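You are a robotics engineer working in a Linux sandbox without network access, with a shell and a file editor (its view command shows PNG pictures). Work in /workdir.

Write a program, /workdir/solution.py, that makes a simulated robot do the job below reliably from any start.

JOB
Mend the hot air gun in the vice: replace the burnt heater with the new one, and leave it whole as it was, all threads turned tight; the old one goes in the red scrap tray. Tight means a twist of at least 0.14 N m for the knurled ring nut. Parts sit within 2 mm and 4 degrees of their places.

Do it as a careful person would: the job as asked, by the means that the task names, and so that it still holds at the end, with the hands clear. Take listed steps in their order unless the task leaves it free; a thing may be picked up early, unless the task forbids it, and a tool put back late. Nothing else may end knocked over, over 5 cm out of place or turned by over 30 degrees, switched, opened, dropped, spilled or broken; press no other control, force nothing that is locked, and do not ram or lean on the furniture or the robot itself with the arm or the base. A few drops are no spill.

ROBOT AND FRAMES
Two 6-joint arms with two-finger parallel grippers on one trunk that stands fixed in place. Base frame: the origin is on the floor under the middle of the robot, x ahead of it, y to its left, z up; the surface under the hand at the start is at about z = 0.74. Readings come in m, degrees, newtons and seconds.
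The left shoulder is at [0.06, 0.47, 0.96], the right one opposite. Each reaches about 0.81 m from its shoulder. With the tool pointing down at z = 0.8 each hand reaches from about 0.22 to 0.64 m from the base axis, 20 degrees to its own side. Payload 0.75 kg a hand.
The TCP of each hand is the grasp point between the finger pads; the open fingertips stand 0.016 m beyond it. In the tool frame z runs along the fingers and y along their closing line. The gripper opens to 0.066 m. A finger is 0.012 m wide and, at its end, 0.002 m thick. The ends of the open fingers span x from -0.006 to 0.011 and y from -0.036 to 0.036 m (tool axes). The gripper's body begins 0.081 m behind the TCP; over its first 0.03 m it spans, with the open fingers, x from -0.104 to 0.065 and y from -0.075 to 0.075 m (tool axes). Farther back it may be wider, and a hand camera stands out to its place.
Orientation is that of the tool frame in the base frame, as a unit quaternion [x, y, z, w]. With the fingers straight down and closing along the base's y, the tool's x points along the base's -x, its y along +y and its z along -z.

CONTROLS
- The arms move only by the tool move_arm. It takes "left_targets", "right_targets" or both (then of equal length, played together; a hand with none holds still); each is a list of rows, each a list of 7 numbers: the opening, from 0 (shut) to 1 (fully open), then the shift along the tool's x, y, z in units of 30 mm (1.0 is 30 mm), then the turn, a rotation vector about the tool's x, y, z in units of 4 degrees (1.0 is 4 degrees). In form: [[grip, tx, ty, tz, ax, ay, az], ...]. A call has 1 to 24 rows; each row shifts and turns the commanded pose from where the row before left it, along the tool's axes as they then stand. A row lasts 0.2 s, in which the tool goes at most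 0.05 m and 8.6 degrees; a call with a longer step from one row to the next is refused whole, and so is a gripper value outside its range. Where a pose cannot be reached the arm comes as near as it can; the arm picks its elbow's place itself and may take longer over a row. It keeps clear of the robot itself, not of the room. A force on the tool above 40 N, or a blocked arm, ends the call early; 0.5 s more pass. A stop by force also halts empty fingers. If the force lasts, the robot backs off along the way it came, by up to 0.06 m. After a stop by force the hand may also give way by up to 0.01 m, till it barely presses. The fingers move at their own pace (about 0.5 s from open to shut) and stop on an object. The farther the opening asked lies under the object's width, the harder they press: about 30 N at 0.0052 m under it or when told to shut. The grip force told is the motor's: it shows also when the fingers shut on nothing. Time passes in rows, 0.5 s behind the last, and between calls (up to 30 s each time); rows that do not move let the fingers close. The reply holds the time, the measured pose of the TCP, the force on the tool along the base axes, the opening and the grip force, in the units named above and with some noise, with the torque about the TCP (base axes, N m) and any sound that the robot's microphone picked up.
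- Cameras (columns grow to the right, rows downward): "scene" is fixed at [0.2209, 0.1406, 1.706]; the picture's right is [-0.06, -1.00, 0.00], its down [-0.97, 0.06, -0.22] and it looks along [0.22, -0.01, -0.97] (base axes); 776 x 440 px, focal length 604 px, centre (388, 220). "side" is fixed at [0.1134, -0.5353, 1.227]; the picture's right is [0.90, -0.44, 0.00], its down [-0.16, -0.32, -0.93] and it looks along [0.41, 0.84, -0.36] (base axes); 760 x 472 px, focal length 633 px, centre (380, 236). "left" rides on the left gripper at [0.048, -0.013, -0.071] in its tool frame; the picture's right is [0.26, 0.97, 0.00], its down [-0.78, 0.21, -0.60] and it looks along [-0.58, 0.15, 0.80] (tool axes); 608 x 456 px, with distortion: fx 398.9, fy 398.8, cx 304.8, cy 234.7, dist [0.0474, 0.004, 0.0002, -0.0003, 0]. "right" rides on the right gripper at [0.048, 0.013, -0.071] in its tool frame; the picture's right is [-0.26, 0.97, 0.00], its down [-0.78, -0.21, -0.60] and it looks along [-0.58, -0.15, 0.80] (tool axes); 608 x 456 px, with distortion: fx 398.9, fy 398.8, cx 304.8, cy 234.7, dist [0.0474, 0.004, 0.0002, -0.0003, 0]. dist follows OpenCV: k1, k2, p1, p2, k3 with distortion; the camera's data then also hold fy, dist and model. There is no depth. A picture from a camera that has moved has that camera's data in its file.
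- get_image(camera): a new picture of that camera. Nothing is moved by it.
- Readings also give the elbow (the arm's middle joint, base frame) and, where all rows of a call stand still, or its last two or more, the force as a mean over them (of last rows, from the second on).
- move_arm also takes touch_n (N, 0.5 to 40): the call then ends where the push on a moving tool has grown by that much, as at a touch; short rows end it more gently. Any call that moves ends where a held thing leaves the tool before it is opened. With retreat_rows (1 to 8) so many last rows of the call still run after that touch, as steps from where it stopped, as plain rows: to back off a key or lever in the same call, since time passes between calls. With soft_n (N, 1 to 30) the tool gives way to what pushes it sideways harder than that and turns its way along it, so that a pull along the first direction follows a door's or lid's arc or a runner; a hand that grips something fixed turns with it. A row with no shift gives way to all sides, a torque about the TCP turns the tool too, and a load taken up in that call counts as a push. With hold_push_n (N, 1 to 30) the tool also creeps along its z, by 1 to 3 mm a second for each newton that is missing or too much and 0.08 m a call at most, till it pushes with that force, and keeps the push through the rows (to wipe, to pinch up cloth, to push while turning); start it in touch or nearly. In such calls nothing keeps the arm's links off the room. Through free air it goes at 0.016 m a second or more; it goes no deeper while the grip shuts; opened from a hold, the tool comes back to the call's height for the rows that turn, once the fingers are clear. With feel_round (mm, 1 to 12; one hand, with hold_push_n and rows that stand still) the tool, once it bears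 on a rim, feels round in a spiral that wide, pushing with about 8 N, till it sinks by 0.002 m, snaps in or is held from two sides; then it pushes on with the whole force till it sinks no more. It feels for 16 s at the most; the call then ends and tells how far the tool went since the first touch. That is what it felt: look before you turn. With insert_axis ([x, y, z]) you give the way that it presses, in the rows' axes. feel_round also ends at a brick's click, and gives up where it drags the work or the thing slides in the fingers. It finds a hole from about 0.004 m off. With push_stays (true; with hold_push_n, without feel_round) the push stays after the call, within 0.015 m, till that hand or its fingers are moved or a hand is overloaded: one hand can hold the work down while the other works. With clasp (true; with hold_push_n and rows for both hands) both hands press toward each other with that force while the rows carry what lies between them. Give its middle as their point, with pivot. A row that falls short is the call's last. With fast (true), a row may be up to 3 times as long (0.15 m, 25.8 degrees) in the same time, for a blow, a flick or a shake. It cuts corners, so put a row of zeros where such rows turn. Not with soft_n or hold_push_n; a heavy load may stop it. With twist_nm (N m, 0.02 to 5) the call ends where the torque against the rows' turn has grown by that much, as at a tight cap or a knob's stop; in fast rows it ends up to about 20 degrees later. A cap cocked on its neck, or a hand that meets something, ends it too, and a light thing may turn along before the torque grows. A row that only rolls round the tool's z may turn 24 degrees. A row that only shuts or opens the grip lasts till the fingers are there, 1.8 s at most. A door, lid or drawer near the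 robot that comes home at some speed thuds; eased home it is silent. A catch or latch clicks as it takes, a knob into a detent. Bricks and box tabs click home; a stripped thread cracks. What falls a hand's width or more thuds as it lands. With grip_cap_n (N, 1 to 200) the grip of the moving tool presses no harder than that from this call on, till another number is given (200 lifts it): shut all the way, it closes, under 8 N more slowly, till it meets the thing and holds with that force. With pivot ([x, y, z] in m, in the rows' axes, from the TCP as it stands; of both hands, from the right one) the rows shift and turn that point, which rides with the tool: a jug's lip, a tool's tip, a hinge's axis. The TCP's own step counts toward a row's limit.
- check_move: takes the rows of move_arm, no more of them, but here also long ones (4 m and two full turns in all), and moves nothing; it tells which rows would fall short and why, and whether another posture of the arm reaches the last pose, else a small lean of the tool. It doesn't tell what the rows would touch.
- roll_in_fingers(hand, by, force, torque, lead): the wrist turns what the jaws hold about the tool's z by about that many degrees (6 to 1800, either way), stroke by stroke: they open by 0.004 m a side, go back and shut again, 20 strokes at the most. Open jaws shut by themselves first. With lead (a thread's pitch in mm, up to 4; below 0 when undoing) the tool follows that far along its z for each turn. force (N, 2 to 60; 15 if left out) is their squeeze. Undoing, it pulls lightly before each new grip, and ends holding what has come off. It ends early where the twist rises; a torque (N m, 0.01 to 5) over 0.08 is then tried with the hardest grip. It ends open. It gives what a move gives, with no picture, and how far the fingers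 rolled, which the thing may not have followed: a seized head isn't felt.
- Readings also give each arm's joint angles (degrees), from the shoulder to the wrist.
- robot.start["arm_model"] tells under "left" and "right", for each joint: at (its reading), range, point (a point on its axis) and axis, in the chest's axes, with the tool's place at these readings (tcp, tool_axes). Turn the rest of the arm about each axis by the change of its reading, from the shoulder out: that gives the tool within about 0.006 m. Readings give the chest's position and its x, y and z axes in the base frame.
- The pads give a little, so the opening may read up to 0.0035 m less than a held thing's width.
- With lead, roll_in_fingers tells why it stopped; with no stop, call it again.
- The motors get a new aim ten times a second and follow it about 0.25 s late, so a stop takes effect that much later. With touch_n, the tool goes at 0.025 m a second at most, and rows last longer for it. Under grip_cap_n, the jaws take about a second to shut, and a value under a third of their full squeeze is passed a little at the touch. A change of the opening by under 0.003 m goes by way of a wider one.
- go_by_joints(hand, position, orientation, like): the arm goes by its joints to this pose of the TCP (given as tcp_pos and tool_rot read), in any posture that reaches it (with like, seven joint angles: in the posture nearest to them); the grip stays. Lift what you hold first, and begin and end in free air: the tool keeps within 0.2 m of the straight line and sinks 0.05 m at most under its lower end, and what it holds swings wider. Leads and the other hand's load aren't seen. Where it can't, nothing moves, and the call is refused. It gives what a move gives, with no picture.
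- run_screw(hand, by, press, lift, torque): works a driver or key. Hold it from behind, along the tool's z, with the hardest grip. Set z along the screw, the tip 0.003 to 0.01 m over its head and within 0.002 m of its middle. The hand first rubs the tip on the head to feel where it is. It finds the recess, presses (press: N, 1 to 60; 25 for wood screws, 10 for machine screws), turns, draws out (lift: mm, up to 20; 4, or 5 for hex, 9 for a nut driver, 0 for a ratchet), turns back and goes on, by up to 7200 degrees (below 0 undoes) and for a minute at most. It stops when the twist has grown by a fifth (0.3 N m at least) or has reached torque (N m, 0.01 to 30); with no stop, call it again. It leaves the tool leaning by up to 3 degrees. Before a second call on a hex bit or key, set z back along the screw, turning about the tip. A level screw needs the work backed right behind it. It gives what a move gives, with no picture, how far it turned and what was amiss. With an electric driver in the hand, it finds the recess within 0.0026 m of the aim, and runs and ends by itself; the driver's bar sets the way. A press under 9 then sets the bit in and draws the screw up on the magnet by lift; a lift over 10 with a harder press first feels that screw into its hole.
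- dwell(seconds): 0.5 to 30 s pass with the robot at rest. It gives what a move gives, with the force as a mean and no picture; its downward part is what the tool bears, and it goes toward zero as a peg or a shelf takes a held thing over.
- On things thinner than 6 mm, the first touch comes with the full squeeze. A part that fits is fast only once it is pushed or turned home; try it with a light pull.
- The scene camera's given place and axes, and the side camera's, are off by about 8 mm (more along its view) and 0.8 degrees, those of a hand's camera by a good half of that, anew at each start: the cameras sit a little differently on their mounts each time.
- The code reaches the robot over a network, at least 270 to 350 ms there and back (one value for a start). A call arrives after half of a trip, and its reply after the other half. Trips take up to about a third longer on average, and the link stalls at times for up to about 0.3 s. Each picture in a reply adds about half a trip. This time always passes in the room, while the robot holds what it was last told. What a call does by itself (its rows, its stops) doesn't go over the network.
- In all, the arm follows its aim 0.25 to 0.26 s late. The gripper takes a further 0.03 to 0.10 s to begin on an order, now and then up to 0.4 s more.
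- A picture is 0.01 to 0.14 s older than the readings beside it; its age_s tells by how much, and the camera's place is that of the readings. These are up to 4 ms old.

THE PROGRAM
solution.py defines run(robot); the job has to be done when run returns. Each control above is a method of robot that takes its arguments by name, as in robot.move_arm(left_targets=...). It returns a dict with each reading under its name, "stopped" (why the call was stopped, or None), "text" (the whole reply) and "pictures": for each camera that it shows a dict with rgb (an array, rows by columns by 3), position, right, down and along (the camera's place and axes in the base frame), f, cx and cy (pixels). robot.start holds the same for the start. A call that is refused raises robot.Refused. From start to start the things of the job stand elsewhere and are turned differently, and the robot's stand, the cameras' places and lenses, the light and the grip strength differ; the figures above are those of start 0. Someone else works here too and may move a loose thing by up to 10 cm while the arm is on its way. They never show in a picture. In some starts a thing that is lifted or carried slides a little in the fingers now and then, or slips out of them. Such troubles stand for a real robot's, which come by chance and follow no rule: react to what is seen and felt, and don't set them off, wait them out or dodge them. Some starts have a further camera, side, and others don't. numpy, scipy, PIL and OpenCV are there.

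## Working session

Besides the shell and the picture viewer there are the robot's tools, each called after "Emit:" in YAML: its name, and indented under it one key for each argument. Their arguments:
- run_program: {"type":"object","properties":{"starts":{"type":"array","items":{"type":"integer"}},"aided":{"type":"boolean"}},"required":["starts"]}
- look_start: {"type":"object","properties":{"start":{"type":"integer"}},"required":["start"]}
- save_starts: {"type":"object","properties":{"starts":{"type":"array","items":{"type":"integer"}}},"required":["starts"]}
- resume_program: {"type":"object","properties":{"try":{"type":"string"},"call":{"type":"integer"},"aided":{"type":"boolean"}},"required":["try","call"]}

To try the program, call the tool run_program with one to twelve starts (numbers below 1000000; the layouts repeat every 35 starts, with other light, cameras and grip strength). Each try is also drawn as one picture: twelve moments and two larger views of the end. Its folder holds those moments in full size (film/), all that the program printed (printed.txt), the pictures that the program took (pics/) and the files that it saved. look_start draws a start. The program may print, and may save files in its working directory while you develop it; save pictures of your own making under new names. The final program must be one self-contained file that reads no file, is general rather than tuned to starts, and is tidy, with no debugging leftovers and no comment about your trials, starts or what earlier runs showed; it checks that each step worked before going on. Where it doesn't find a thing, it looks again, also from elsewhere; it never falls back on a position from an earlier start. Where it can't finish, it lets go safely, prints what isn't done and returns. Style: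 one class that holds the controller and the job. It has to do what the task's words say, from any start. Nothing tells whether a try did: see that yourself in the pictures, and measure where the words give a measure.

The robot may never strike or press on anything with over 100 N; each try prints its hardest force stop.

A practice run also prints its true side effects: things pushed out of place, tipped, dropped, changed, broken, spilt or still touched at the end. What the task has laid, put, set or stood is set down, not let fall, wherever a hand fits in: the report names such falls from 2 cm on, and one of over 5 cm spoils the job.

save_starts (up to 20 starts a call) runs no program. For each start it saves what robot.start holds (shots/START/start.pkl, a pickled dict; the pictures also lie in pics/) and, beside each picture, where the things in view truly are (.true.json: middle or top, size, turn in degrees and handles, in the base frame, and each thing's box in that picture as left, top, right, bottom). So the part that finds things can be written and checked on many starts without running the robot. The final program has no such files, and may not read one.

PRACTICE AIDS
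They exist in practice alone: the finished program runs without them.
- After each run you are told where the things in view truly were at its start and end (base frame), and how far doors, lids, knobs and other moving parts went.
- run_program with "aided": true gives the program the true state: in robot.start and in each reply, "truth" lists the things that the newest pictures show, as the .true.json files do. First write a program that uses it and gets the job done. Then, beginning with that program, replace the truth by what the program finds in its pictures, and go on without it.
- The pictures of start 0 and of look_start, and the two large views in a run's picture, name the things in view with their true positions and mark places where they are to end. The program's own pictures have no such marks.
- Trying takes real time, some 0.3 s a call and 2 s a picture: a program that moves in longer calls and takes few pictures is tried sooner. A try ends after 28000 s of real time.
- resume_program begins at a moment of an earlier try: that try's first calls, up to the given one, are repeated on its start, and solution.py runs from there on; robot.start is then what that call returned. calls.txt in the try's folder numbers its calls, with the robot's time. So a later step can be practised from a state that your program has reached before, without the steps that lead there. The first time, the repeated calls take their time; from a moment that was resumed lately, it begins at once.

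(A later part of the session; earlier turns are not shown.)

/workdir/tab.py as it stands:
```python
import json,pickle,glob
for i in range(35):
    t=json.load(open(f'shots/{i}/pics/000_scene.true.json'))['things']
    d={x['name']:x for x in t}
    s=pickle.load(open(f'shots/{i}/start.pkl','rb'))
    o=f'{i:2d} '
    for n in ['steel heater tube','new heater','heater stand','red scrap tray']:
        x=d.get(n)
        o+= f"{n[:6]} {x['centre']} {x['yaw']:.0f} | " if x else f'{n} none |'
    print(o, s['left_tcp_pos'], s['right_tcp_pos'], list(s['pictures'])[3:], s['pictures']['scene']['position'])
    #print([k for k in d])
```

View /workdir/pics/scenes0.png

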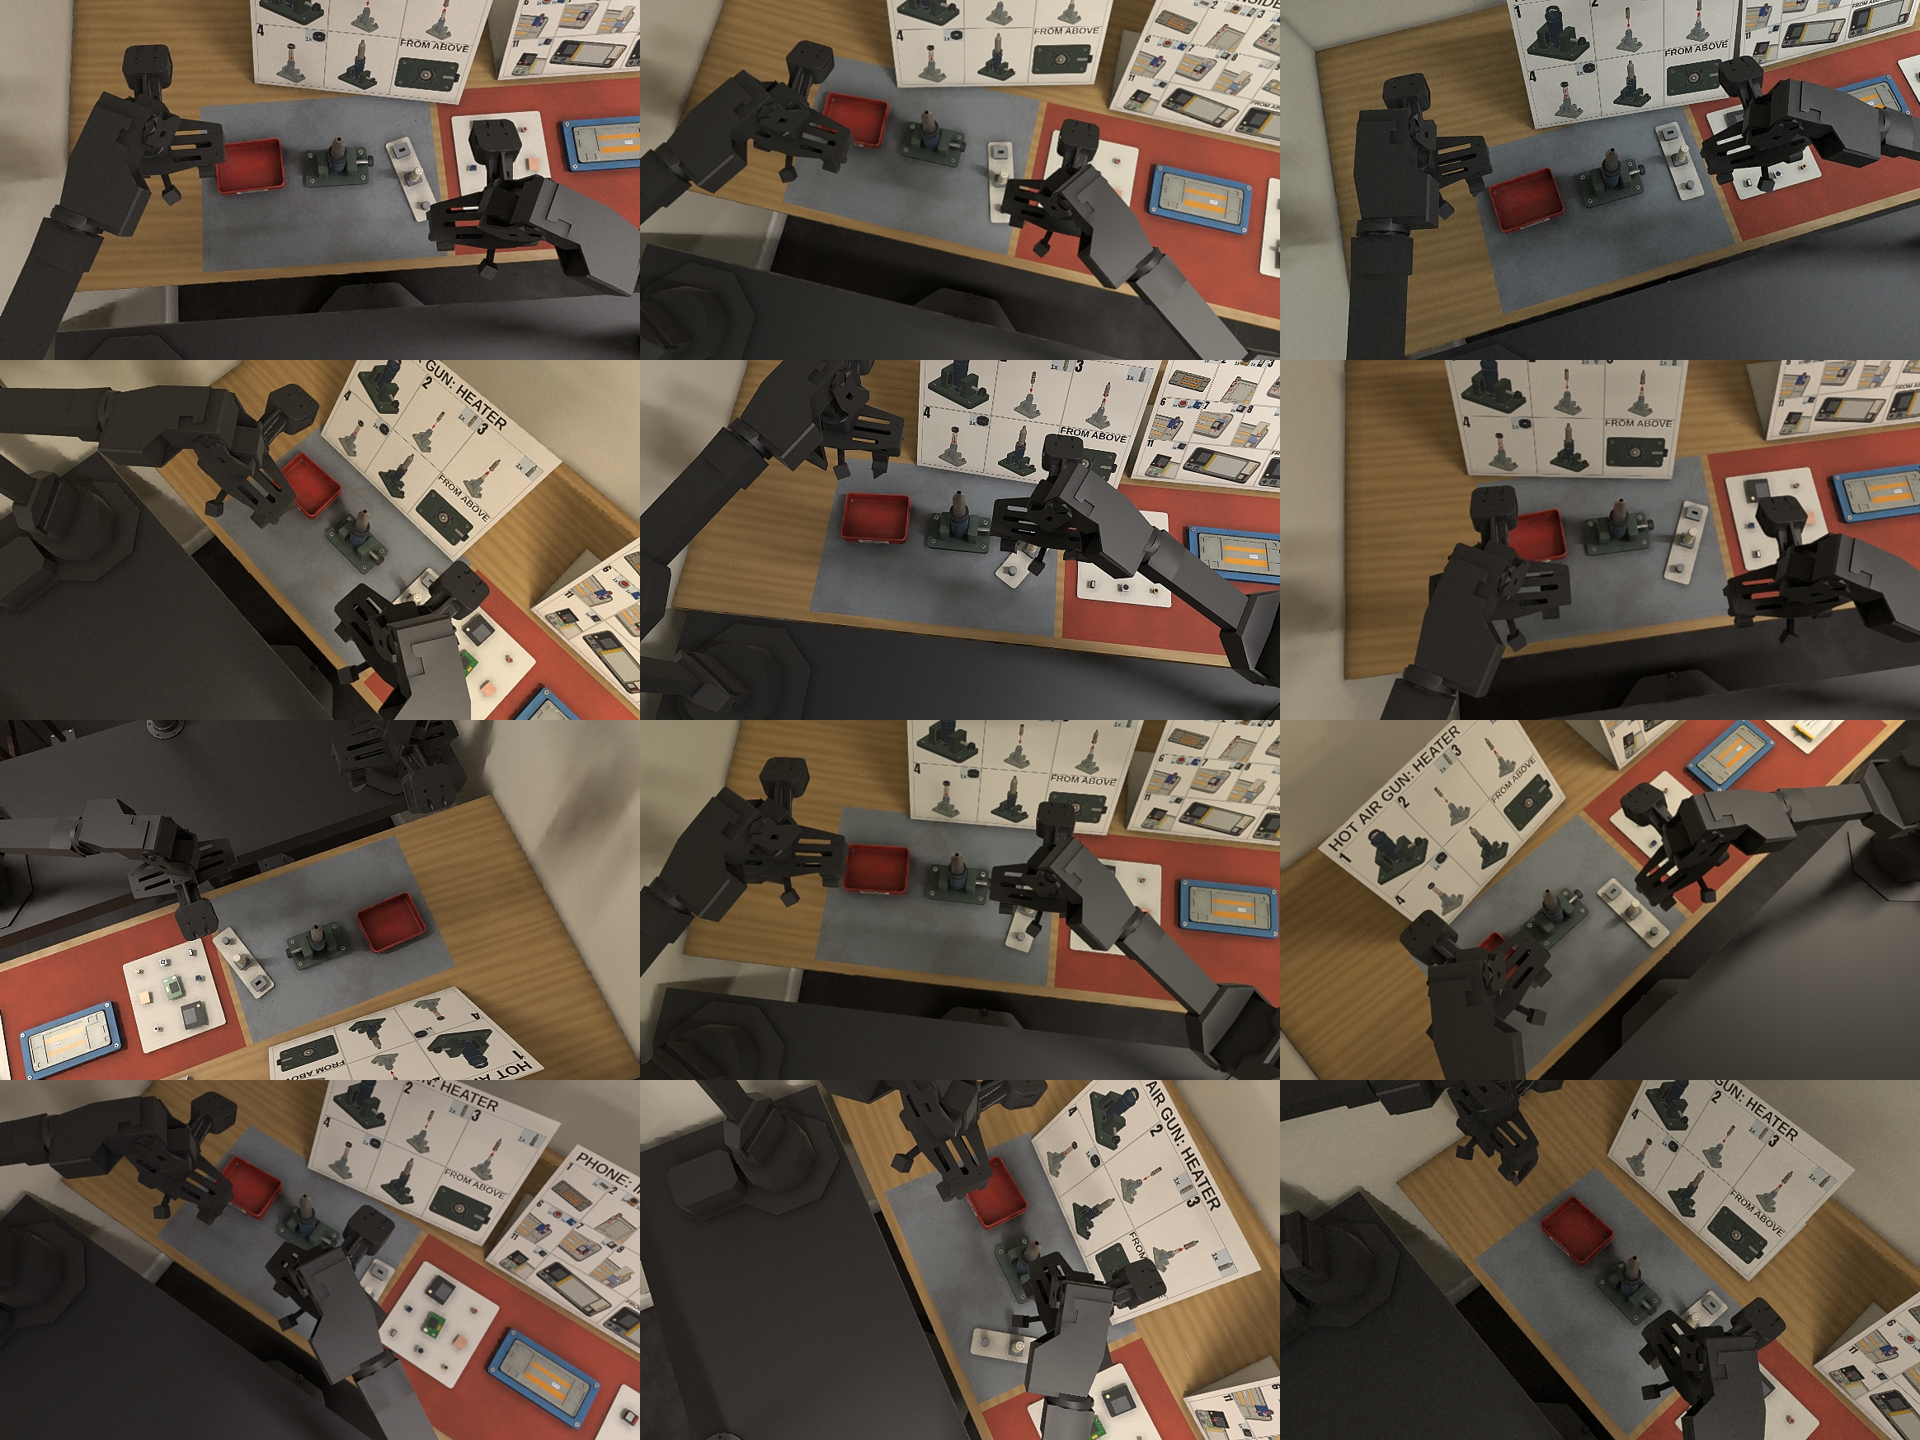

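View /workdir/pics/z.png

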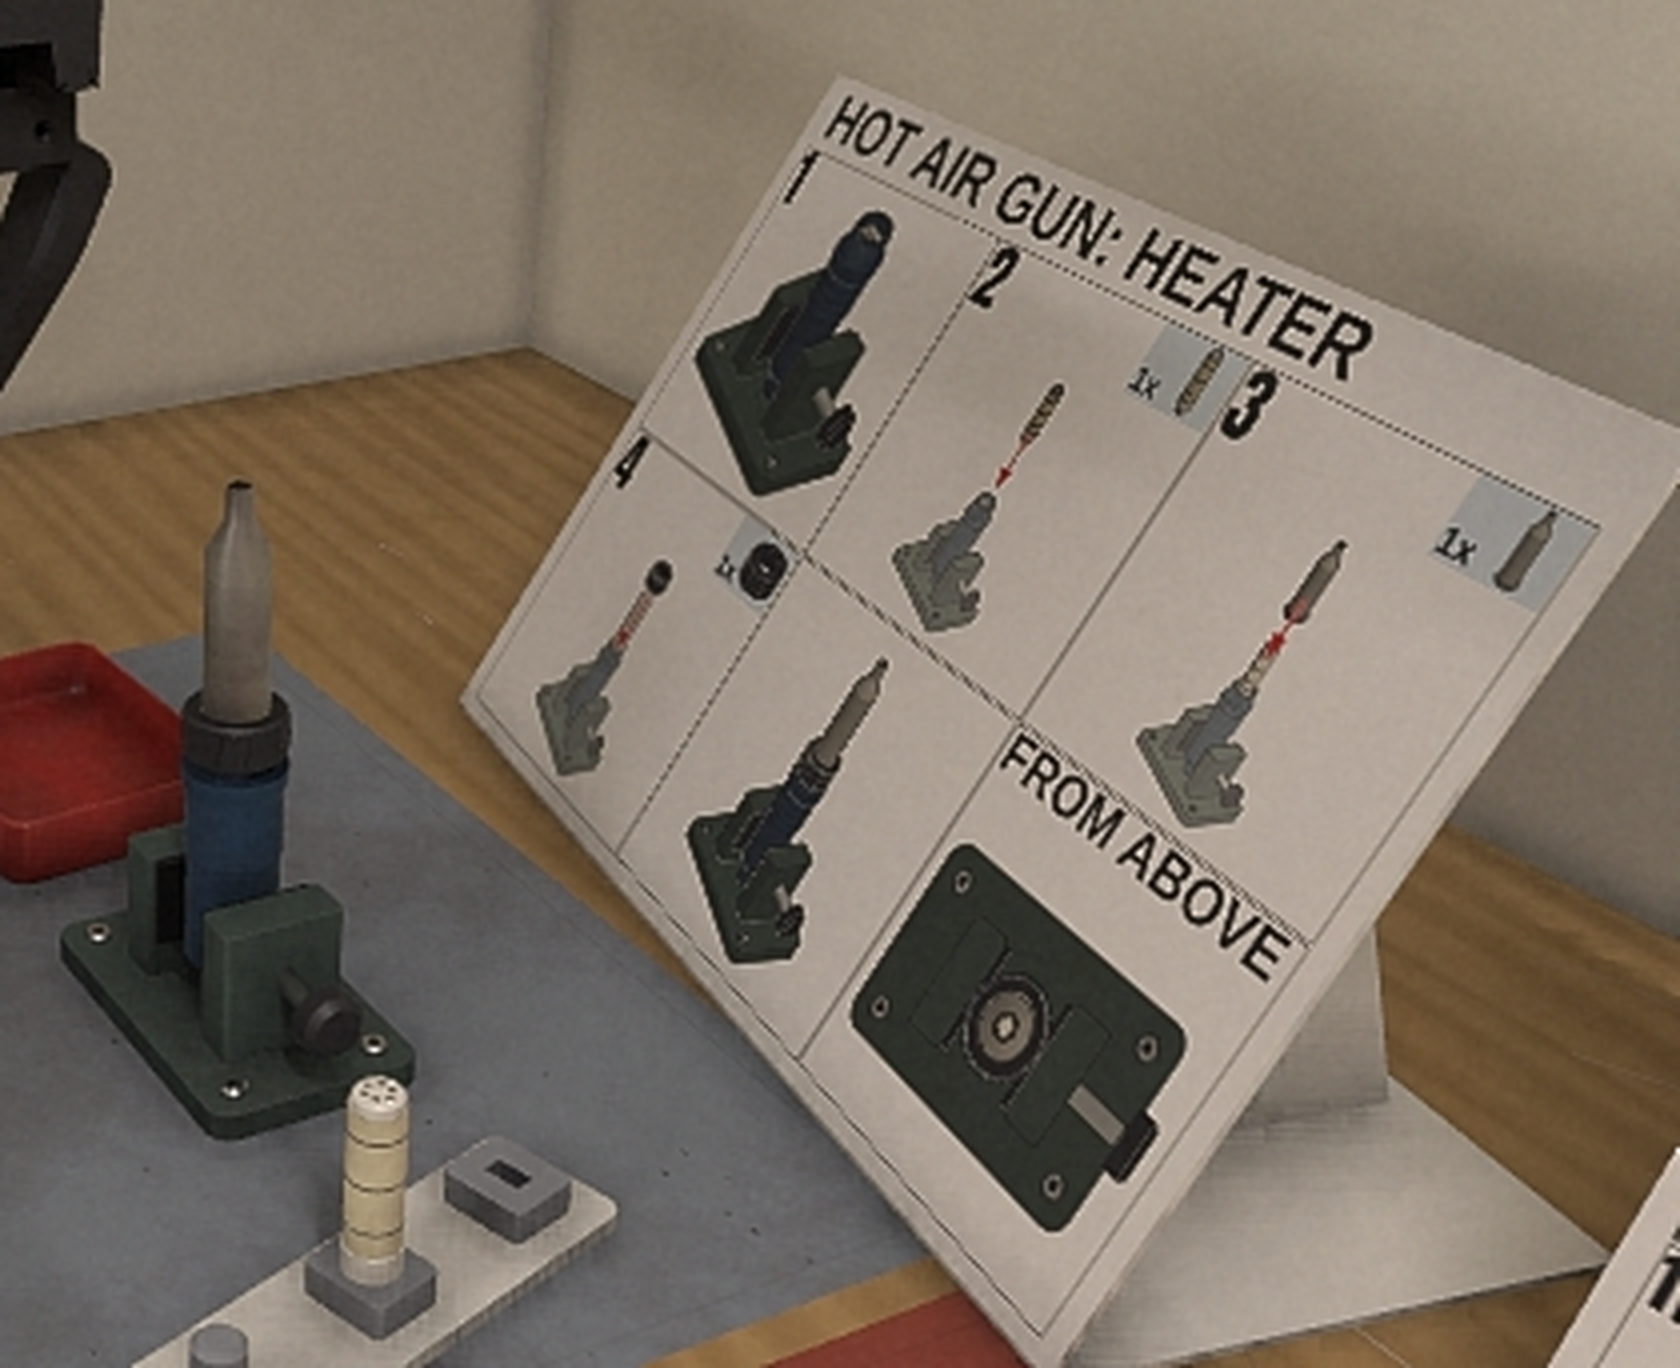

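```bash
cd /workdir; cat > solution.py <<'E'
import numpy as np, os, pickle, time
from scipy.spatial.transform import Rotation as Rot

def orient(heading, tilt, roll=0):
    R0=np.array([[-1,0,0],[0,1,0],[0,0,-1.]])
    return (Rot.from_euler('z',heading,degrees=True)*Rot.from_euler('y',-tilt,degrees=True)).as_matrix()@R0@Rot.from_euler('z',roll,degrees=True).as_matrix()

class C:
    def __init__(s,robot):
        s.r=robot; s.last=robot.start; s.log=[]
        s.cmd={h:s.pose(h) for h in ('left','right')}
        s.g={'left':1.,'right':1.}
    def pose(s,h):
        return np.array(s.last[h+'_tcp_pos']),Rot.from_quat(s.last[h+'_tool_rot']).as_matrix()
    def move(s,h,p,R,**kw):
        p0,R0=s.cmd[h]
        rv=Rot.from_matrix(R0.T@R).as_rotvec()
        n=int(max(1,np.ceil(np.linalg.norm(p-p0)/0.03),np.ceil(np.degrees(np.linalg.norm(rv))/7)))
        rows=[]
        for i in range(n):
            Ri=R0@Rot.from_rotvec(rv*i/n).as_matrix()
            rows.append([s.g[h],*(Ri.T@(p-p0)/n/0.03),*(np.degrees(rv)/n/4)])
        for i in range(0,n,24):
            t=time.time()
            s.last=s.r.move_arm(**{h+'_targets':[[float(x) for x in r] for r in rows[i:i+24]]},**kw)
        s.cmd[h]=(p,R)
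        pm,Rm=s.pose(h)
        print('move',h,np.round(p,4),'err',np.round((pm-p)*1000,1),np.round(Rot.from_matrix(Rm@R.T).as_rotvec(degrees=True),2),s.last['stopped'],list(s.last['pictures']),round(time.time()-t,2),s.last['clock'],s.last[h+'_wrist_force'],s.last[h+'_wrist_torque'],s.last[h+'_joint angles'])
    def pic(s,c):
        t=time.time()
        r=s.r.get_image(camera=c); s.log.append(r); print('pic',time.time()-t); return r

def run(robot):
    print(os.getcwd(), os.path.exists('/workdir/tab.py'), [m for m in dir(robot) if m[0]!='_'])
    c=C(robot)
    T={t['name']:t for t in robot.start['truth']}
    print(robot.start['truth'][:2])
    g=np.array(T['steel heater tube']['centre'])
    c.move('right',np.array([0.25,-0.3,1.05]),orient(0,0))
    print(c.last['text']); print(list(c.last))
    r=c.pic('scene'); print(r['text']); print(list(r))
    c.move('left',np.array([g[0]-0.03,g[1]+0.02,1.0]),orient(-40,0))
    c.move('left',np.array([g[0],g[1],0.97]),orient(-40,0))
    c.move('left',np.array([g[0],g[1],0.93]),orient(-40,0))
    c.move('left',np.array([g[0],g[1],0.88]),orient(-40,0))
    c.pic('side')
    c.move('right',np.array([g[0]-0.07,g[1]-0.2,0.9]),orient(65,20))
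    c.move('right',np.array([g[0]-0.05,g[1]-0.11,0.87]),orient(65,45))
    c.move('left',np.array([g[0],g[1],0.97]),orient(-40,0))
    c.move('left',np.array([g[0]-0.1,g[1]+0.1,0.97]),orient(-40,0))
    for gg in (0.75,0.5,0.25,0.0):
        c.g['left']=gg
        c.move('left',*c.cmd['left'])
        print(c.last['left_finger_gap'])
    c.pic('side');c.pic('right')
    r=robot.dwell(seconds=1); print(r['text'])
    pickle.dump(c.log,open('log.pkl','wb'))
E
```

```text
(no output)
```

Emit:
run_program:
  starts: [0]
  aided: true

```text
start 0: the program ran to its end; ended at 25 s after 18 calls; force stops 0; side effects: none; picture: runs/003_start0/film.png
truly, at the start (base frame, m): steel heater tube middle [0.455, 0.105, 0.891], turned -90.0 degrees; new heater middle [0.421, -0.043, 0.782], turned -74.0 degrees; knurled ring nut middle [0.455, 0.105, 0.85], turned -90.0 degrees; scrap top [0.465, 0.275, 0.744], turned -87.0 degrees; earpiece middle [0.373, -0.163, 0.754], turned -95.0 degrees; heater stand middle [0.421, -0.043, 0.753], turned -74.0 degrees; red scrap tray middle [0.465, 0.275, 0.754], turned -87.0 degrees; wide camera middle [0.433, -0.163, 0.755], turned -98.0 degrees; main camera middle [0.373, -0.225, 0.755], turned -84.0 degrees; main board middle [0.433, -0.221, 0.754], turned -87.0 degrees; front camera middle [0.373, -0.283, 0.754], turned -86.0 degrees; small parts board middle [0.445, -0.225, 0.746], turned -90.0 degrees; main board cover middle [0.505, -0.195, 0.752], turned -93.0 degrees; copper shield can middle [0.433, -0.283, 0.752], turned -94.0 degrees; vibration motor middle [0.505, -0.275, 0.754], turned -90.0 degrees
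truly, at the end (base frame, m): steel heater tube middle [0.455, 0.105, 0.891], turned -90.0 degrees; new heater middle [0.421, -0.043, 0.782], turned -74.0 degrees; knurled ring nut middle [0.455, 0.105, 0.85], turned -90.0 degrees; scrap top [0.465, 0.275, 0.744], turned -87.0 degrees; heater stand middle [0.421, -0.043, 0.753], turned -74.0 degrees; earpiece middle [0.373, -0.163, 0.754], turned -95.0 degrees; red scrap tray middle [0.465, 0.275, 0.754], turned -87.0 degrees; main board cover middle [0.505, -0.195, 0.752], turned -93.0 degrees; main board middle [0.433, -0.221, 0.754], turned -87.0 degrees; small parts board middle [0.445, -0.225, 0.746], turned -90.0 degrees; hot air gun leaflet middle [0.703, 0.036, 0.873], turned -101.0 degrees; copper shield can middle [0.433, -0.283, 0.752], turned -94.0 degrees; vibration motor middle [0.505, -0.275, 0.754], turned -90.0 degrees
5.5] [-0.09 -0.58  0.12] None [] 0.67 7.9 [1.3, -1.8, 3.2] [0.12, 0.16, 0.03] [42.9, 40.0, 0.0, 53.2, -0.3, 86.5, 3.0]
move left [0.455 0.105 0.88 ] err [ 1.3 -2.1  6.3] [-0.09 -0.58  0.12] None [] 1.18 9.1 [1.3, -1.7, 3.2] [0.07, 0.17, 0.0] [42.9, 41.8, 0.0, 59.3, -0.3, 78.4, 3.0]
pic 0.838146448135376
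move right [ 0.385 -0.095  0.9  ] err [-3.4 -3.1  4.1] [-0.06  0.03 -0.04] None [] 1.65 12.4 [-6.6, -5.8, 0.5] [-0.16, 0.14, 0.03] [46.7, 19.6, 0.0, 96.3, 8.6, 45.6, -23.3]
move right [ 0.405 -0.005  0.87 ] err [ 0.6 -0.3  8.1] [ 0.32 -0.6   0.66] None [] 0.92 14.0 [-0.8, -1.8, 2.4] [-0.05, 0.1, 0.09] [49.5, 29.0, 0.0, 96.8, 48.7, 14.8, -59.5]
move left [0.455 0.105 0.97 ] err [ -0.2  -0.3 -15.9] [1.33 0.98 0.23] None [] 1.42 15.5 [-2.8, 1.7, -4.4] [-0.11, -0.1, 0.02] [42.9, 41.6, 0.0, 46.7, -0.3, 93.4, 3.0]
move left [0.355 0.205 0.97 ] err [ 1.8 -1.6 -7.6] [0.96 0.63 0.12] None [] 1.07 17.3 [6.8, -6.6, 0.5] [0.02, 0.14, 0.0] [42.1, 10.7, 0.0, 95.1, -0.3, 75.3, 2.3]
move left [0.355 0.205 0.97 ] err [ 0.9  0.1 -8.5] [0.89 0.77 0.12] None [] 0.62 18.3 [8.0, -6.4, 0.3] [0.14, 0.03, 0.0] [41.9, 10.5, 0.0, 95.6, -0.1, 75.2, 2.0]
0.0499
move left [0.355 0.205 0.97 ] err [ 0.8  0.2 -8.4] [0.89 0.77 0.12] None [] 0.64 19.5 [3.9, -3.1, -1.2] [0.06, -0.04, -0.03] [41.9, 10.5, 0.0, 95.6, -0.2, 75.2, 2.0]
0.033
move left [0.355 0.205 0.97 ] err [ 0.6  0.2 -8.4] [0.82 0.92 0.12] None [] 1.09 20.8 [5.1, -6.4, -0.5] [0.12, 0.03, -0.02] [41.9, 10.4, 0.0, 95.6, 0.0, 75.2, 1.9]
0.017
move left [0.355 0.205 0.97 ] err [ 1.1  1.  -8.2] [1.11 0.69 0.12] None [] 0.61 22.0 [6.2, -4.4, 0.7] [0.07, 0.1, 0.01] [41.9, 10.4, 0.0, 95.6, -0.3, 75.2, 2.0]
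0.0
pic 0.9257655143737793
pic 1.1619062423706055
clock: 24.8
left_tcp_pos: [0.3559, 0.206, 0.962]
left_tool_rot: [0.342, 0.94, 0.007, -0.008]
left_wrist_force: [5.1, -4.9, -0.4]
left_mean force: [4.73, -3.65, -0.21]
left_wrist_torque: [0.02, 0.12, 0.01]
left_finger_gap: 0.0
left_grasp_force: 23.2
left_joint angles: [41.9, 10.3, 0.0, 95.7, -0.4, 75.2, 2.0]
left_elbow: [0.144, 0.395, 1.244]
right_tcp_pos: [0.4057, -0.0043, 0.8758]
right_tool_rot: [-0.496, 0.777, 0.209, 0.327]
right_wrist_force: [-1.5, -2.1, 3.1]
right_mean force: [-1.28, -1.9, 2.45]
right_wrist_torque: [0.0, 0.07, 0.07]
right_finger_gap: 0.0659
right_grasp_force: 0.0
right_joint angles: [49.7, 29.3, 0.0, 96.8, 50.1, 14.3, -60.2]
right_elbow: [0.1891, -0.318, 1.1922]
chest position: [-0.0001, 0.0002, 0.96]
chest axes: [[1.0, 0.0, 0.0], [0.0, 1.0, 0.0], [0.0, 0.0, 1.0]]
```

```bash
cd /workdir; ls -R runs/003_start0 | head -50; head -c 5000 runs/003_start0/printed.txt; cat runs/003_start0/calls.txt | cut -c1-200 | head
```

```text
runs/003_start0:
calls.txt
film
film.png
log.pkl
pics
printed.txt
solution.py

runs/003_start0/film:
00_0s.png
01_3s.png
02_3s.png
03_8s.png
04_8s.png
05_14s.png
06_14s.png
07_20s.png
08_20s.png
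09_25s.png
10_25s.png
11_25s.png

runs/003_start0/pics:
000_left.json
000_left.png
000_right.json
000_right.png
000_scene.json
000_scene.png
000_side.json
000_side.png
002_scene.json
002_scene.png
008_side.json
008_side.png
019_side.json
019_side.png
020_right.json
020_right.png
/workdir/runs/003_start0 True ['Refused', 'start']
[{'name': 'steel heater tube', 'centre': [0.455, 0.105, 0.891], 'size': [0.027, 0.027, 0.086], 'yaw': -90.0, 'tilt': 0, 'foot_top_z': [0.848, 0.934]}, {'name': 'new heater', 'centre': [0.421, -0.043, 0.782], 'size': [0.018, 0.018, 0.066], 'yaw': -74.0, 'tilt': 0, 'foot_top_z': [0.748, 0.815]}]
move right [ 0.25 -0.3   1.05] err [ 1.8  3.8 -1.2] [ 0.11  0.11 -0.11] None [] 1.84 2.5 [4.7, 5.7, 1.5] [0.19, -0.18, -0.04] [42.0, -18.9, 0.0, 111.6, 0.2, 87.2, 42.1]
clock: 2.5
left_tcp_pos: [0.3828, 0.3258, 1.0833]
left_tool_rot: [0.001, 1.0, 0.002, -0.005]
left_wrist_force: [0.2, -0.7, 1.2]
left_wrist_torque: [0.06, 0.07, 0.0]
left_finger_gap: 0.0659
left_grasp_force: 0.1
left_joint angles: [24.1, -0.5, 0.0, 86.2, 0.0, 95.0, 23.9]
left_elbow: [0.1121, 0.447, 1.261]
right_tcp_pos: [0.2518, -0.2962, 1.0488]
right_tool_rot: [0.001, 1.0, 0.001, -0.001]
right_wrist_force: [4.7, 5.7, 1.5]
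right_wrist_torque: [0.19, -0.18, -0.04]
right_finger_gap: 0.0659
right_grasp_force: 0.0
right_joint angles: [42.0, -18.9, 0.0, 111.6, 0.2, 87.2, 42.1]
right_elbow: [0.0301, -0.4969, 1.2629]
right joints allow a turn about the tool's z of: [130.0, -210.0]
chest position: [-0.0001, 0.0002, 0.96]
chest axes: [[1.0, 0.0, 0.0], [0.0, 1.0, 0.0], [0.0, 0.0, 1.0]]
['stopped', 'text', 'clock', 'left_tcp_pos', 'left_tool_rot', 'left_wrist_force', 'left_wrist_torque', 'left_finger_gap', 'left_grasp_force', 'left_joint angles', 'left_elbow', 'right_tcp_pos', 'right_tool_rot', 'right_wrist_force', 'right_wrist_torque', 'right_finger_gap', 'right_grasp_force', 'right_joint angles', 'right_elbow', "right joints allow a turn about the tool's z of", 'chest position', 'chest axes', 'truth', 'pictures']
pic 1.3205547332763672
taken
['stopped', 'text', 'taken', 'truth', 'pictures']
move left [0.425 0.125 1.   ] err [0.1 2.7 0.3] [ 0.18 -0.19  0.48] None [] 1.44 5.4 [-8.8, 7.7, -4.5] [-0.2, -0.12, 0.0] [43.3, 29.7, 0.0, 58.6, -0.2, 91.7, 3.7]
move left [0.455 0.105 0.97 ] err [-2.2  0.6  0.3] [ 0.14 -0.29  0.23] None [] 0.69 6.7 [-12.0, 9.0, -3.8] [-0.17, -0.1, 0.03] [43.0, 39.3, 0.0, 47.6, -0.3, 93.0, 3.1]
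move left [0.455 0.105 0.93 ] err [ 0.7 -1.8  5.5] [-0.09 -0.58  0.12] None [] 0.67 7.9 [1.3, -1.8, 3.2] [0.12, 0.16, 0.03] [42.9, 40.0, 0.0, 53.2, -0.3, 86.5, 3.0]
move left [0.455 0.105 0.88 ] err [ 1.3 -2.1  6.3] [-0.09 -0.58  0.12] None [] 1.18 9.1 [1.3, -1.7, 3.2] [0.07, 0.17, 0.0] [42.9, 41.8, 0.0, 59.3, -0.3, 78.4, 3.0]
pic 0.838146448135376
move right [ 0.385 -0.095  0.9  ] err [-3.4 -3.1  4.1] [-0.06  0.03 -0.04] None [] 1.65 12.4 [-6.6, -5.8, 0.5] [-0.16, 0.14, 0.03] [46.7, 19.6, 0.0, 96.3, 8.6, 45.6, -23.3]
move right [ 0.405 -0.005  0.87 ] err [ 0.6 -0.3  8.1] [ 0.32 -0.6   0.66] None [] 0.92 14.0 [-0.8, -1.8, 2.4] [-0.05, 0.1, 0.09] [49.5, 29.0, 0.0, 96.8, 48.7, 14.8, -59.5]
move left [0.455 0.105 0.97 ] err [ -0.2  -0.3 -15.9] [1.33 0.98 0.23] None [] 1.42 15.5 [-2.8, 1.7, -4.4] [-0.11, -0.1, 0.02] [42.9, 41.6, 0.0, 46.7, -0.3, 93.4, 3.0]
move left [0.355 0.205 0.97 ] err [ 1.8 -1.6 -7.6] [0.96 0.63 0.12] None [] 1.07 17.3 [6.8, -6.6, 0.5] [0.02, 0.14, 0.0] [42.1, 10.7, 0.0, 95.1, -0.3, 75.3, 2.3]
move left [0.355 0.205 0.97 ] err [ 0.9  0.1 -8.5] [0.89 0.77 0.12] None [] 0.62 18.3 [8.0, -6.4, 0.3] [0.14, 0.03, 0.0] [41.9, 10.5, 0.0, 95.6, -0.1, 75.2, 2.0]
0.0499
move left [0.355 0.205 0.97 ] err [ 0.8  0.2 -8.4] [0.89 0.77 0.12] None [] 0.64 19.5 [3.9, -3.1, -1.2] [0.06, -0.04, -0.03] [41.9, 10.5, 0.0, 95.6, -0.2, 75.2, 2.0]
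0.033
move left [0.355 0.205 0.97 ] err [ 0.6  0.2 -8.4] [0.82 0.92 0.12] None [] 1.09 20.8 [5.1, -6.4, -0.5] [0.12, 0.03, -0.02] [41.9, 10.4, 0.0, 95.6, 0.0, 75.2, 1.9]
0.017
move left [0.355 0.205 0.97 ] err [ 1.1  1.  -8.2] [1.11 0.69 0.12] None [] 0.61 22.0 [6.2, -4.4, 0.7] [0.07, 0.1, 0.01] [41.9, 10.4, 0.0, 95.6, -0.3, 75.2, 2.0]
0.0
pic 0.9257655143737793
pic 1.1619062423706055
clock: 24.8
left_tcp_pos: [0.3559, 0.206, 0.962]
left_tool_rot: [0.342, 0.94, 0.007, -0.008]
left_wrist_force: [5.1, -4.9, -0.4]
left_mean force: [4.73, -3.65, -0.21]
left_wrist_torque: [0.02, 0.12, 0.01]
left_finger_gap: 0.0
left_grasp_force: 23.2
left_joint angles: [41.9, 10.3, 0.0, 95.7, -0.4, 75.2, 2.0]
left_elbow: [0.144, 0.395, 1.244]
right_tcp_pos: [0.4057, -0.0043, 0.8758]
right_tool_rot: [-0.496, 0.777, 0.209, 0.327]
right_wrist_force: [-1.5, -2.1, 3.1]
right_mean force: [-1.28, -1.9, 2.45]
right_wrist_torque: [0.0, 0.07, 0.07]
right_finger_gap: 0.0659
right_grasp_force: 0.0
right_joint angles: [49.7, 29.3, 0.0, 96.8, 50.1, 14.3, -60.2]
right_elbow: [0.1891, -0.318, 1.1922]
chest position: [-0.0001, 0.0002, 0.96]
chest axes: [[1.0, 0.0, 0.0], [0.0, 1.0, 0.0], [0.0, 0.0, 1.0]]
1 2.5 s move_arm
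2 2.8 s get_image
3 5.4 s move_arm
4 6.7 s move_arm
5 7.9 s move_arm
6 9.1 s move_arm
7 9.4 s get_image
8 12.4 s move_arm
9 14.0 s move_arm
10 15.5 s move_arm
```

View /workdir/runs/003_start0/film.png

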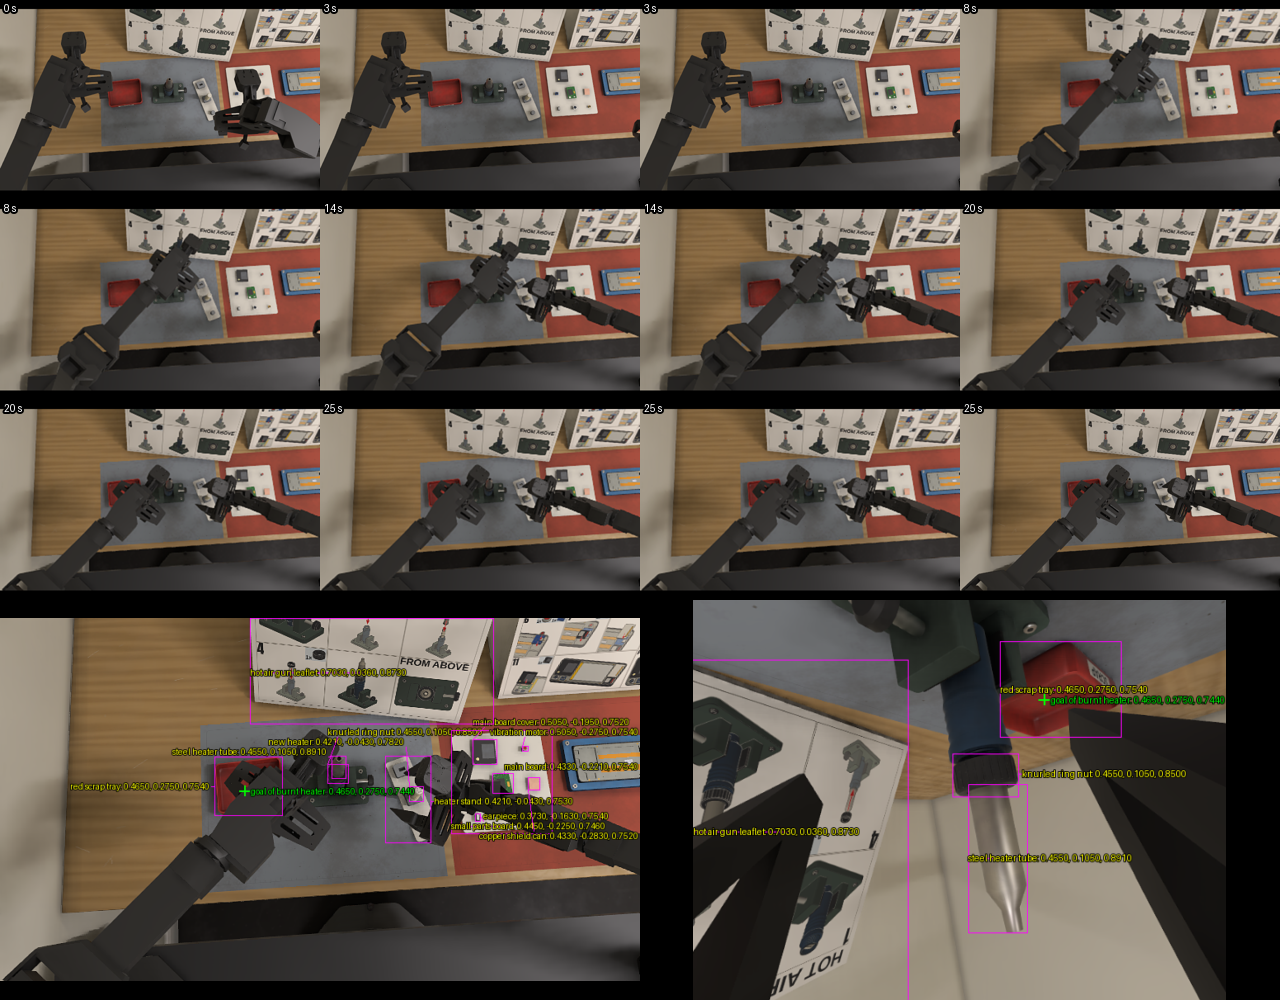

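```bash
mkdir -p /workdir/dev; cd /workdir; cat > dev/lib.py <<'E'
import numpy as np, os, pickle, time
from scipy.spatial.transform import Rotation as Rot
np.set_printoptions(suppress=True,linewidth=200)
def orient(heading, tilt, roll=0):
    R0=np.array([[-1,0,0],[0,1,0],[0,0,-1.]])
    return (Rot.from_euler('z',heading,degrees=True)*Rot.from_euler('y',-tilt,degrees=True)).as_matrix()@R0@Rot.from_euler('z',roll,degrees=True).as_matrix()
class C:
    def __init__(s,robot):
        s.r=robot; s.last=robot.start; s.log=[]
        s.cmd={h:s.pose(h) for h in ('left','right')}
        s.g={h:min(1,s.last[h+'_finger_gap']/0.0659) for h in ('left','right')}
        s.truth=robot.start.get('truth')
    def pose(s,h):
        return np.array(s.last[h+'_tcp_pos']),Rot.from_quat(s.last[h+'_tool_rot']).as_matrix()
    def T(s,n):
        for t in s.truth:
            if t['name']==n: return t
    def move(s,h,p,R,step=0.03,rstep=7,still=0,v=True,**kw):
        p=np.array(p,float)
        p0,R0=s.cmd[h]
        rv=Rot.from_matrix(R0.T@R).as_rotvec()
        n=int(max(1,np.ceil(np.linalg.norm(p-p0)/step),np.ceil(np.degrees(np.linalg.norm(rv))/rstep)))
        rows=[]
        for i in range(n):
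            Ri=R0@Rot.from_rotvec(rv*i/n).as_matrix()
            rows.append([s.g[h],*(Ri.T@(p-p0)/n/0.03),*(np.degrees(rv)/n/4)])
        rows+=[[s.g[h],0,0,0,0,0,0]]*still
        for i in range(0,len(rows),24):
            s.last=s.r.move_arm(**{h+'_targets':[[float(x) for x in r] for r in rows[i:i+24]]},**kw)
            if s.last['stopped']: break
        s.cmd[h]=(p,R)
        if v: s.show(h,'move')
    def show(s,h,tag=''):
        p,R=s.cmd[h]
        pm,Rm=s.pose(h)
        print(tag,h,np.round(p,4),'err',np.round((pm-p)*1000,1),np.round(Rot.from_matrix(Rm@R.T).as_rotvec(degrees=True),2),s.last['stopped'],s.last['clock'],s.last[h+'_wrist_force'],s.last[h+'_wrist_torque'],s.last[h+'_finger_gap'],s.last[h+'_grasp_force'])
    def settle(s,h,p,R,n=4,**kw):
        p=np.array(p,float)
        s.move(h,p,R,v=False,**kw)
        for i in range(n):
            pm,Rm=s.pose(h)
            if np.linalg.norm(pm-p)<0.001: break
            pc,Rc=s.cmd[h]
            s.move(h,pc+(p-pm),R@Rm.T@Rc,v=False)
        pm,Rm=s.pose(h)
        print('settle',h,np.round(p,4),i,np.round((pm-p)*1000,1),np.round(Rot.from_matrix(Rm@R.T).as_rotvec(degrees=True),2),s.last[h+'_joint angles'])
    def grip(s,h,g,**kw):
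        s.g[h]=g; s.move(h,*s.cmd[h],**kw)
    def pic(s,c,tag=''):
        r=s.r.get_image(camera=c)
        s.truth=r.get('truth',s.truth)
        s.log.append(dict(cam=c,tag=tag,pic=r['pictures'][c],truth=r.get('truth'),last={k:v for k,v in s.last.items() if k not in('pictures','truth','text')}))
        return r['pictures'][c]
    def save(s): pickle.dump(s.log,open('log.pkl','wb'))
E
cat > dev/sheet.py <<'E'
import sys,pickle,glob,numpy as np,cv2
def run_dir(n):
    return sorted(glob.glob(f'/workdir/runs/{int(n):03d}_*'))[0]
def load(n): return pickle.load(open(run_dir(n)+'/log.pkl','rb'))
def sheet(ims,name,cols=3,w=608,h=456,labels=None):
    rows=(len(ims)+cols-1)//cols
    W=np.zeros((rows*h,cols*w,3),np.uint8)
    for j,im in enumerate(ims):
        k=min(w/im.shape[1],h/im.shape[0]); im=cv2.resize(im,None,fx=k,fy=k,interpolation=cv2.INTER_AREA if k<1 else cv2.INTER_CUBIC)[:h,:w].copy()
        cv2.putText(im,str(labels[j] if labels else j),(5,20),0,0.6,(255,255,0),2)
        W[(j//cols)*h:(j//cols)*h+im.shape[0],(j%cols)*w:(j%cols)*w+im.shape[1]]=im
    cv2.imwrite(name,W[...,::-1])
def gam(im,g=0.6): return (255*(im/255.)**g).astype(np.uint8)
if __name__=='__main__':
    L=load(sys.argv[1]); idx=eval(sys.argv[2]) if len(sys.argv)>2 else range(len(L))
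    cols=int(sys.argv[3]) if len(sys.argv)>3 else 3
    w=int(sys.argv[4]) if len(sys.argv)>4 else 608
    sheet([gam(L[i]['pic']['rgb'],0.75) for i in idx],'/workdir/pics/z.png',cols,w,w*3//4,labels=[f"{i} {L[i]['cam']} {L[i]['tag']}" for i in idx])
E
cat > solution.py <<'E'
import sys; sys.path.insert(0,'/workdir/dev')
from lib import *
def run(robot):
    c=C(robot)
    g=np.array(c.T('steel heater tube')['centre']); hp=np.array(c.T('new heater')['centre'])
    c.move('right',[0.25,-0.3,1.05],orient(0,0))
    def at(r,hd,z,ctr=g): return [ctr[0]-r*np.cos(np.radians(hd)),ctr[1]-r*np.sin(np.radians(hd)),z]
    for r,hd,z,tilt in [(0.12,-40,1.0,0),(0.06,-40,0.98,0),(0,-40,0.96,0),(0,-40,0.90,0),(0,-40,0.875,0),(0,-80,0.90,0),(0,0,0.90,0),(0,-40,0.97,0),(0.07,-40,0.95,0),(0.07,-40,0.85,0),(0.07,-40,0.80,10),(0.07,-10,0.82,10),(0.08,-70,0.87,10)]:
        c.settle('left',at(r,hd,z),orient(hd,tilt)); c.pic('left',f'{r} {hd} {z} {tilt}')
    c.move('left',[0.33,0.25,0.95],orient(-40,0))
    for gg in (1,0.75,0.5,0.25,0.0):
        c.grip('left',gg); c.pic('left',f'g{gg}')
    for r,hd,z,tilt in [(0.06,50,0.95,0),(0.02,50,0.86,0),(0.0,50,0.82,0),(0.05,50,0.80,15),(0.05,20,0.82,15),(0.05,90,0.82,15),(-0.0,50,0.92,-10)]:
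        c.settle('right',at(r,hd,z,hp),orient(hd,tilt)); c.pic('right',f'{r} {hd} {z} {tilt}')
    c.save()
E
```

```text
(no output)
```

Emit:
run_program:
  starts: [0]
  aided: true

```text
start 0: the program ran to its end; ended at 123 s after 113 calls; force stops 1, the hardest at 44 N; side effects: none; picture: runs/004_start0/film.png
truly, at the start (base frame, m): steel heater tube middle [0.455, 0.105, 0.891], turned -90.0 degrees; new heater middle [0.421, -0.043, 0.782], turned -74.0 degrees; knurled ring nut middle [0.455, 0.105, 0.85], turned -90.0 degrees; scrap top [0.465, 0.275, 0.744], turned -87.0 degrees; earpiece middle [0.373, -0.163, 0.754], turned -95.0 degrees; heater stand middle [0.421, -0.043, 0.753], turned -74.0 degrees; red scrap tray middle [0.465, 0.275, 0.754], turned -87.0 degrees; wide camera middle [0.433, -0.163, 0.755], turned -98.0 degrees; main camera middle [0.373, -0.225, 0.755], turned -84.0 degrees; main board middle [0.433, -0.221, 0.754], turned -87.0 degrees; front camera middle [0.373, -0.283, 0.754], turned -86.0 degrees; small parts board middle [0.445, -0.225, 0.746], turned -90.0 degrees; main board cover middle [0.505, -0.195, 0.752], turned -93.0 degrees; copper shield can middle [0.433, -0.283, 0.752], turned -94.0 degrees; vibration motor middle [0.505, -0.275, 0.754], turned -90.0 degrees
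truly, at the end (base frame, m): steel heater tube middle [0.455, 0.105, 0.891], turned -88.0 degrees; new heater middle [0.421, -0.043, 0.782], turned -74.0 degrees; knurled ring nut middle [0.455, 0.105, 0.85], turned -90.0 degrees; scrap top [0.465, 0.275, 0.744], turned -87.0 degrees; heater stand middle [0.421, -0.043, 0.753], turned -74.0 degrees; earpiece middle [0.373, -0.163, 0.754], turned -95.0 degrees; main board cover middle [0.505, -0.195, 0.752], turned -93.0 degrees; main board middle [0.433, -0.221, 0.754], turned -87.0 degrees; main camera middle [0.373, -0.225, 0.755], turned -84.0 degrees; small parts board middle [0.445, -0.225, 0.746], turned -90.0 degrees; red scrap tray middle [0.465, 0.275, 0.754], turned -87.0 degrees; vibration motor middle [0.505, -0.275, 0.754], turned -90.0 degrees; hot air gun leaflet middle [0.703, 0.036, 0.873], turned -101.0 degrees; empty phone frame middle [0.465, -0.45, 0.754], turned -90.0 degrees
, 60.7, 0.3, 77.4, 2.9]
settle left [0.455 0.105 0.9  ] 3 [0.2 0.3 1.3] [-0.25  0.06 -0.02] [42.6, 40.9, 0.0, 58.2, 0.2, 80.9, -37.5]
settle left [0.455 0.105 0.9  ] 2 [0.6 0.6 0.5] [ 0.11 -0.23  0.23] [42.7, 40.9, 0.0, 58.2, -0.1, 80.8, 42.9]
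settle left [0.455 0.105 0.97 ] 3 [ 0.8 -0.9  2.2] [-0.33 -0.24  0.12] [42.7, 40.0, 0.0, 46.2, 0.0, 93.5, 2.8]
settle left [0.4014 0.15   0.95  ] 1 [-0.4  0.4 -0.7] [ 0.18 -0.19  0.01] [43.2, 23.5, 0.0, 78.5, -0.2, 78.1, 3.3]
settle left [0.4014 0.15   0.85  ] 3 [ 0.3 -0.4 -2. ] [0.04 0.11 0.38] [43.1, 30.5, 0.0, 87.4, 0.1, 62.3, 3.4]
settle left [0.4014 0.15   0.8   ] 3 [ 8.9 -5.8 15.8] [-1.77 -2.05  0.25] [43.2, 28.9, 0.0, 98.8, -1.0, 39.7, 4.1]
settle left [0.3861 0.1172 0.82  ] 3 [ 0.   0.9 -3.2] [ 0.13 -0.15 -0.81] [49.8, 31.3, 0.0, 93.8, -8.7, 47.5, 44.3]
settle left [0.4276 0.1802 0.87  ] 3 [-2.1  0.3 -8.7] [0.39 0.77 0.05] [36.0, 24.8, 0.0, 95.0, 7.0, 53.1, -37.8]
move left [0.33 0.25 0.95] err [12.7 -0.6 37.7] [-7.26 -7.86  0.91] None 76.9 [6.8, -3.6, 0.9] [-0.18, -0.13, -0.02] 0.0659 0.0
move left [0.33 0.25 0.95] err [11.9  0.  37.9] [-7.22 -7.76  0.91] None 78.0 [5.9, -4.5, -0.7] [-0.14, -0.12, 0.01] 0.0659 0.1
move left [0.33 0.25 0.95] err [11.5  0.  37.8] [-6.89 -7.87  0.95] None 79.7 [5.2, -3.7, 0.6] [-0.08, -0.05, 0.01] 0.0499 0.1
move left [0.33 0.25 0.95] err [11.   0.2 37.5] [-6.89 -7.87  0.95] None 81.4 [5.5, -4.8, 1.7] [0.14, 0.18, 0.02] 0.033 0.0
move left [0.33 0.25 0.95] err [10.8  0.3 37.5] [-6.89 -7.87  0.95] None 83.1 [4.9, -4.4, -0.5] [0.0, 0.01, 0.01] 0.016 0.0
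move left [0.33 0.25 0.95] err [10.6  0.4 37.5] [-6.89 -7.87  0.95] None 84.8 [4.6, -3.5, -0.3] [0.0, 0.01, 0.03] 0.0 23.7
settle right [ 0.3824 -0.089   0.95  ] 3 [-0.6 -0.1 -3.5] [-0.41  0.06  0.16] [49.9, 30.4, 0.0, 67.8, -0.2, 82.2, -0.3]
settle right [ 0.4081 -0.0583  0.86  ] 3 [ 1.3 -0.3 -2.8] [ 0.   0.  -0.1] [49.7, 43.7, 0.0, 61.5, 0.0, 74.8, -0.3]
settle right [ 0.421 -0.043  0.82 ] 3 [-0.3  1.3 -1.5] [ 0.   0.  -0.2] [49.9, 51.4, 0.0, 54.6, 0.0, 74.1, 0.1]
settle right [ 0.3889 -0.0813  0.8   ] 1 [-0.4  0.1 -0.1] [ 0.31 -0.2   0.14] [49.8, 34.2, 0.0, 93.2, 0.2, 37.3, -0.5]
settle right [ 0.374  -0.0601  0.82  ] 2 [-0.   0.5 -0.1] [-0.14 -0.2  -0.15] [56.0, 34.8, 0.0, 87.3, -12.5, 46.5, 43.8]
settle right [ 0.421 -0.093  0.82 ] 1 [0.3 0.2 0.5] [-0.13  0.22  0.19] [42.0, 36.9, 0.0, 83.2, 14.4, 50.9, -56.4]
settle right [ 0.421 -0.043  0.92 ] 3 [-0.9 -4.9 -5.5] [ 0.94 -0.38  1.72] [49.5, 62.8, 0.0, 14.2, -0.1, 112.1, -2.3]
```

```bash
cd /workdir; python3 dev/sheet.py 4 "[0,1,2,3,4,5,7,9,11]" 3
```

```text
(no output)
```

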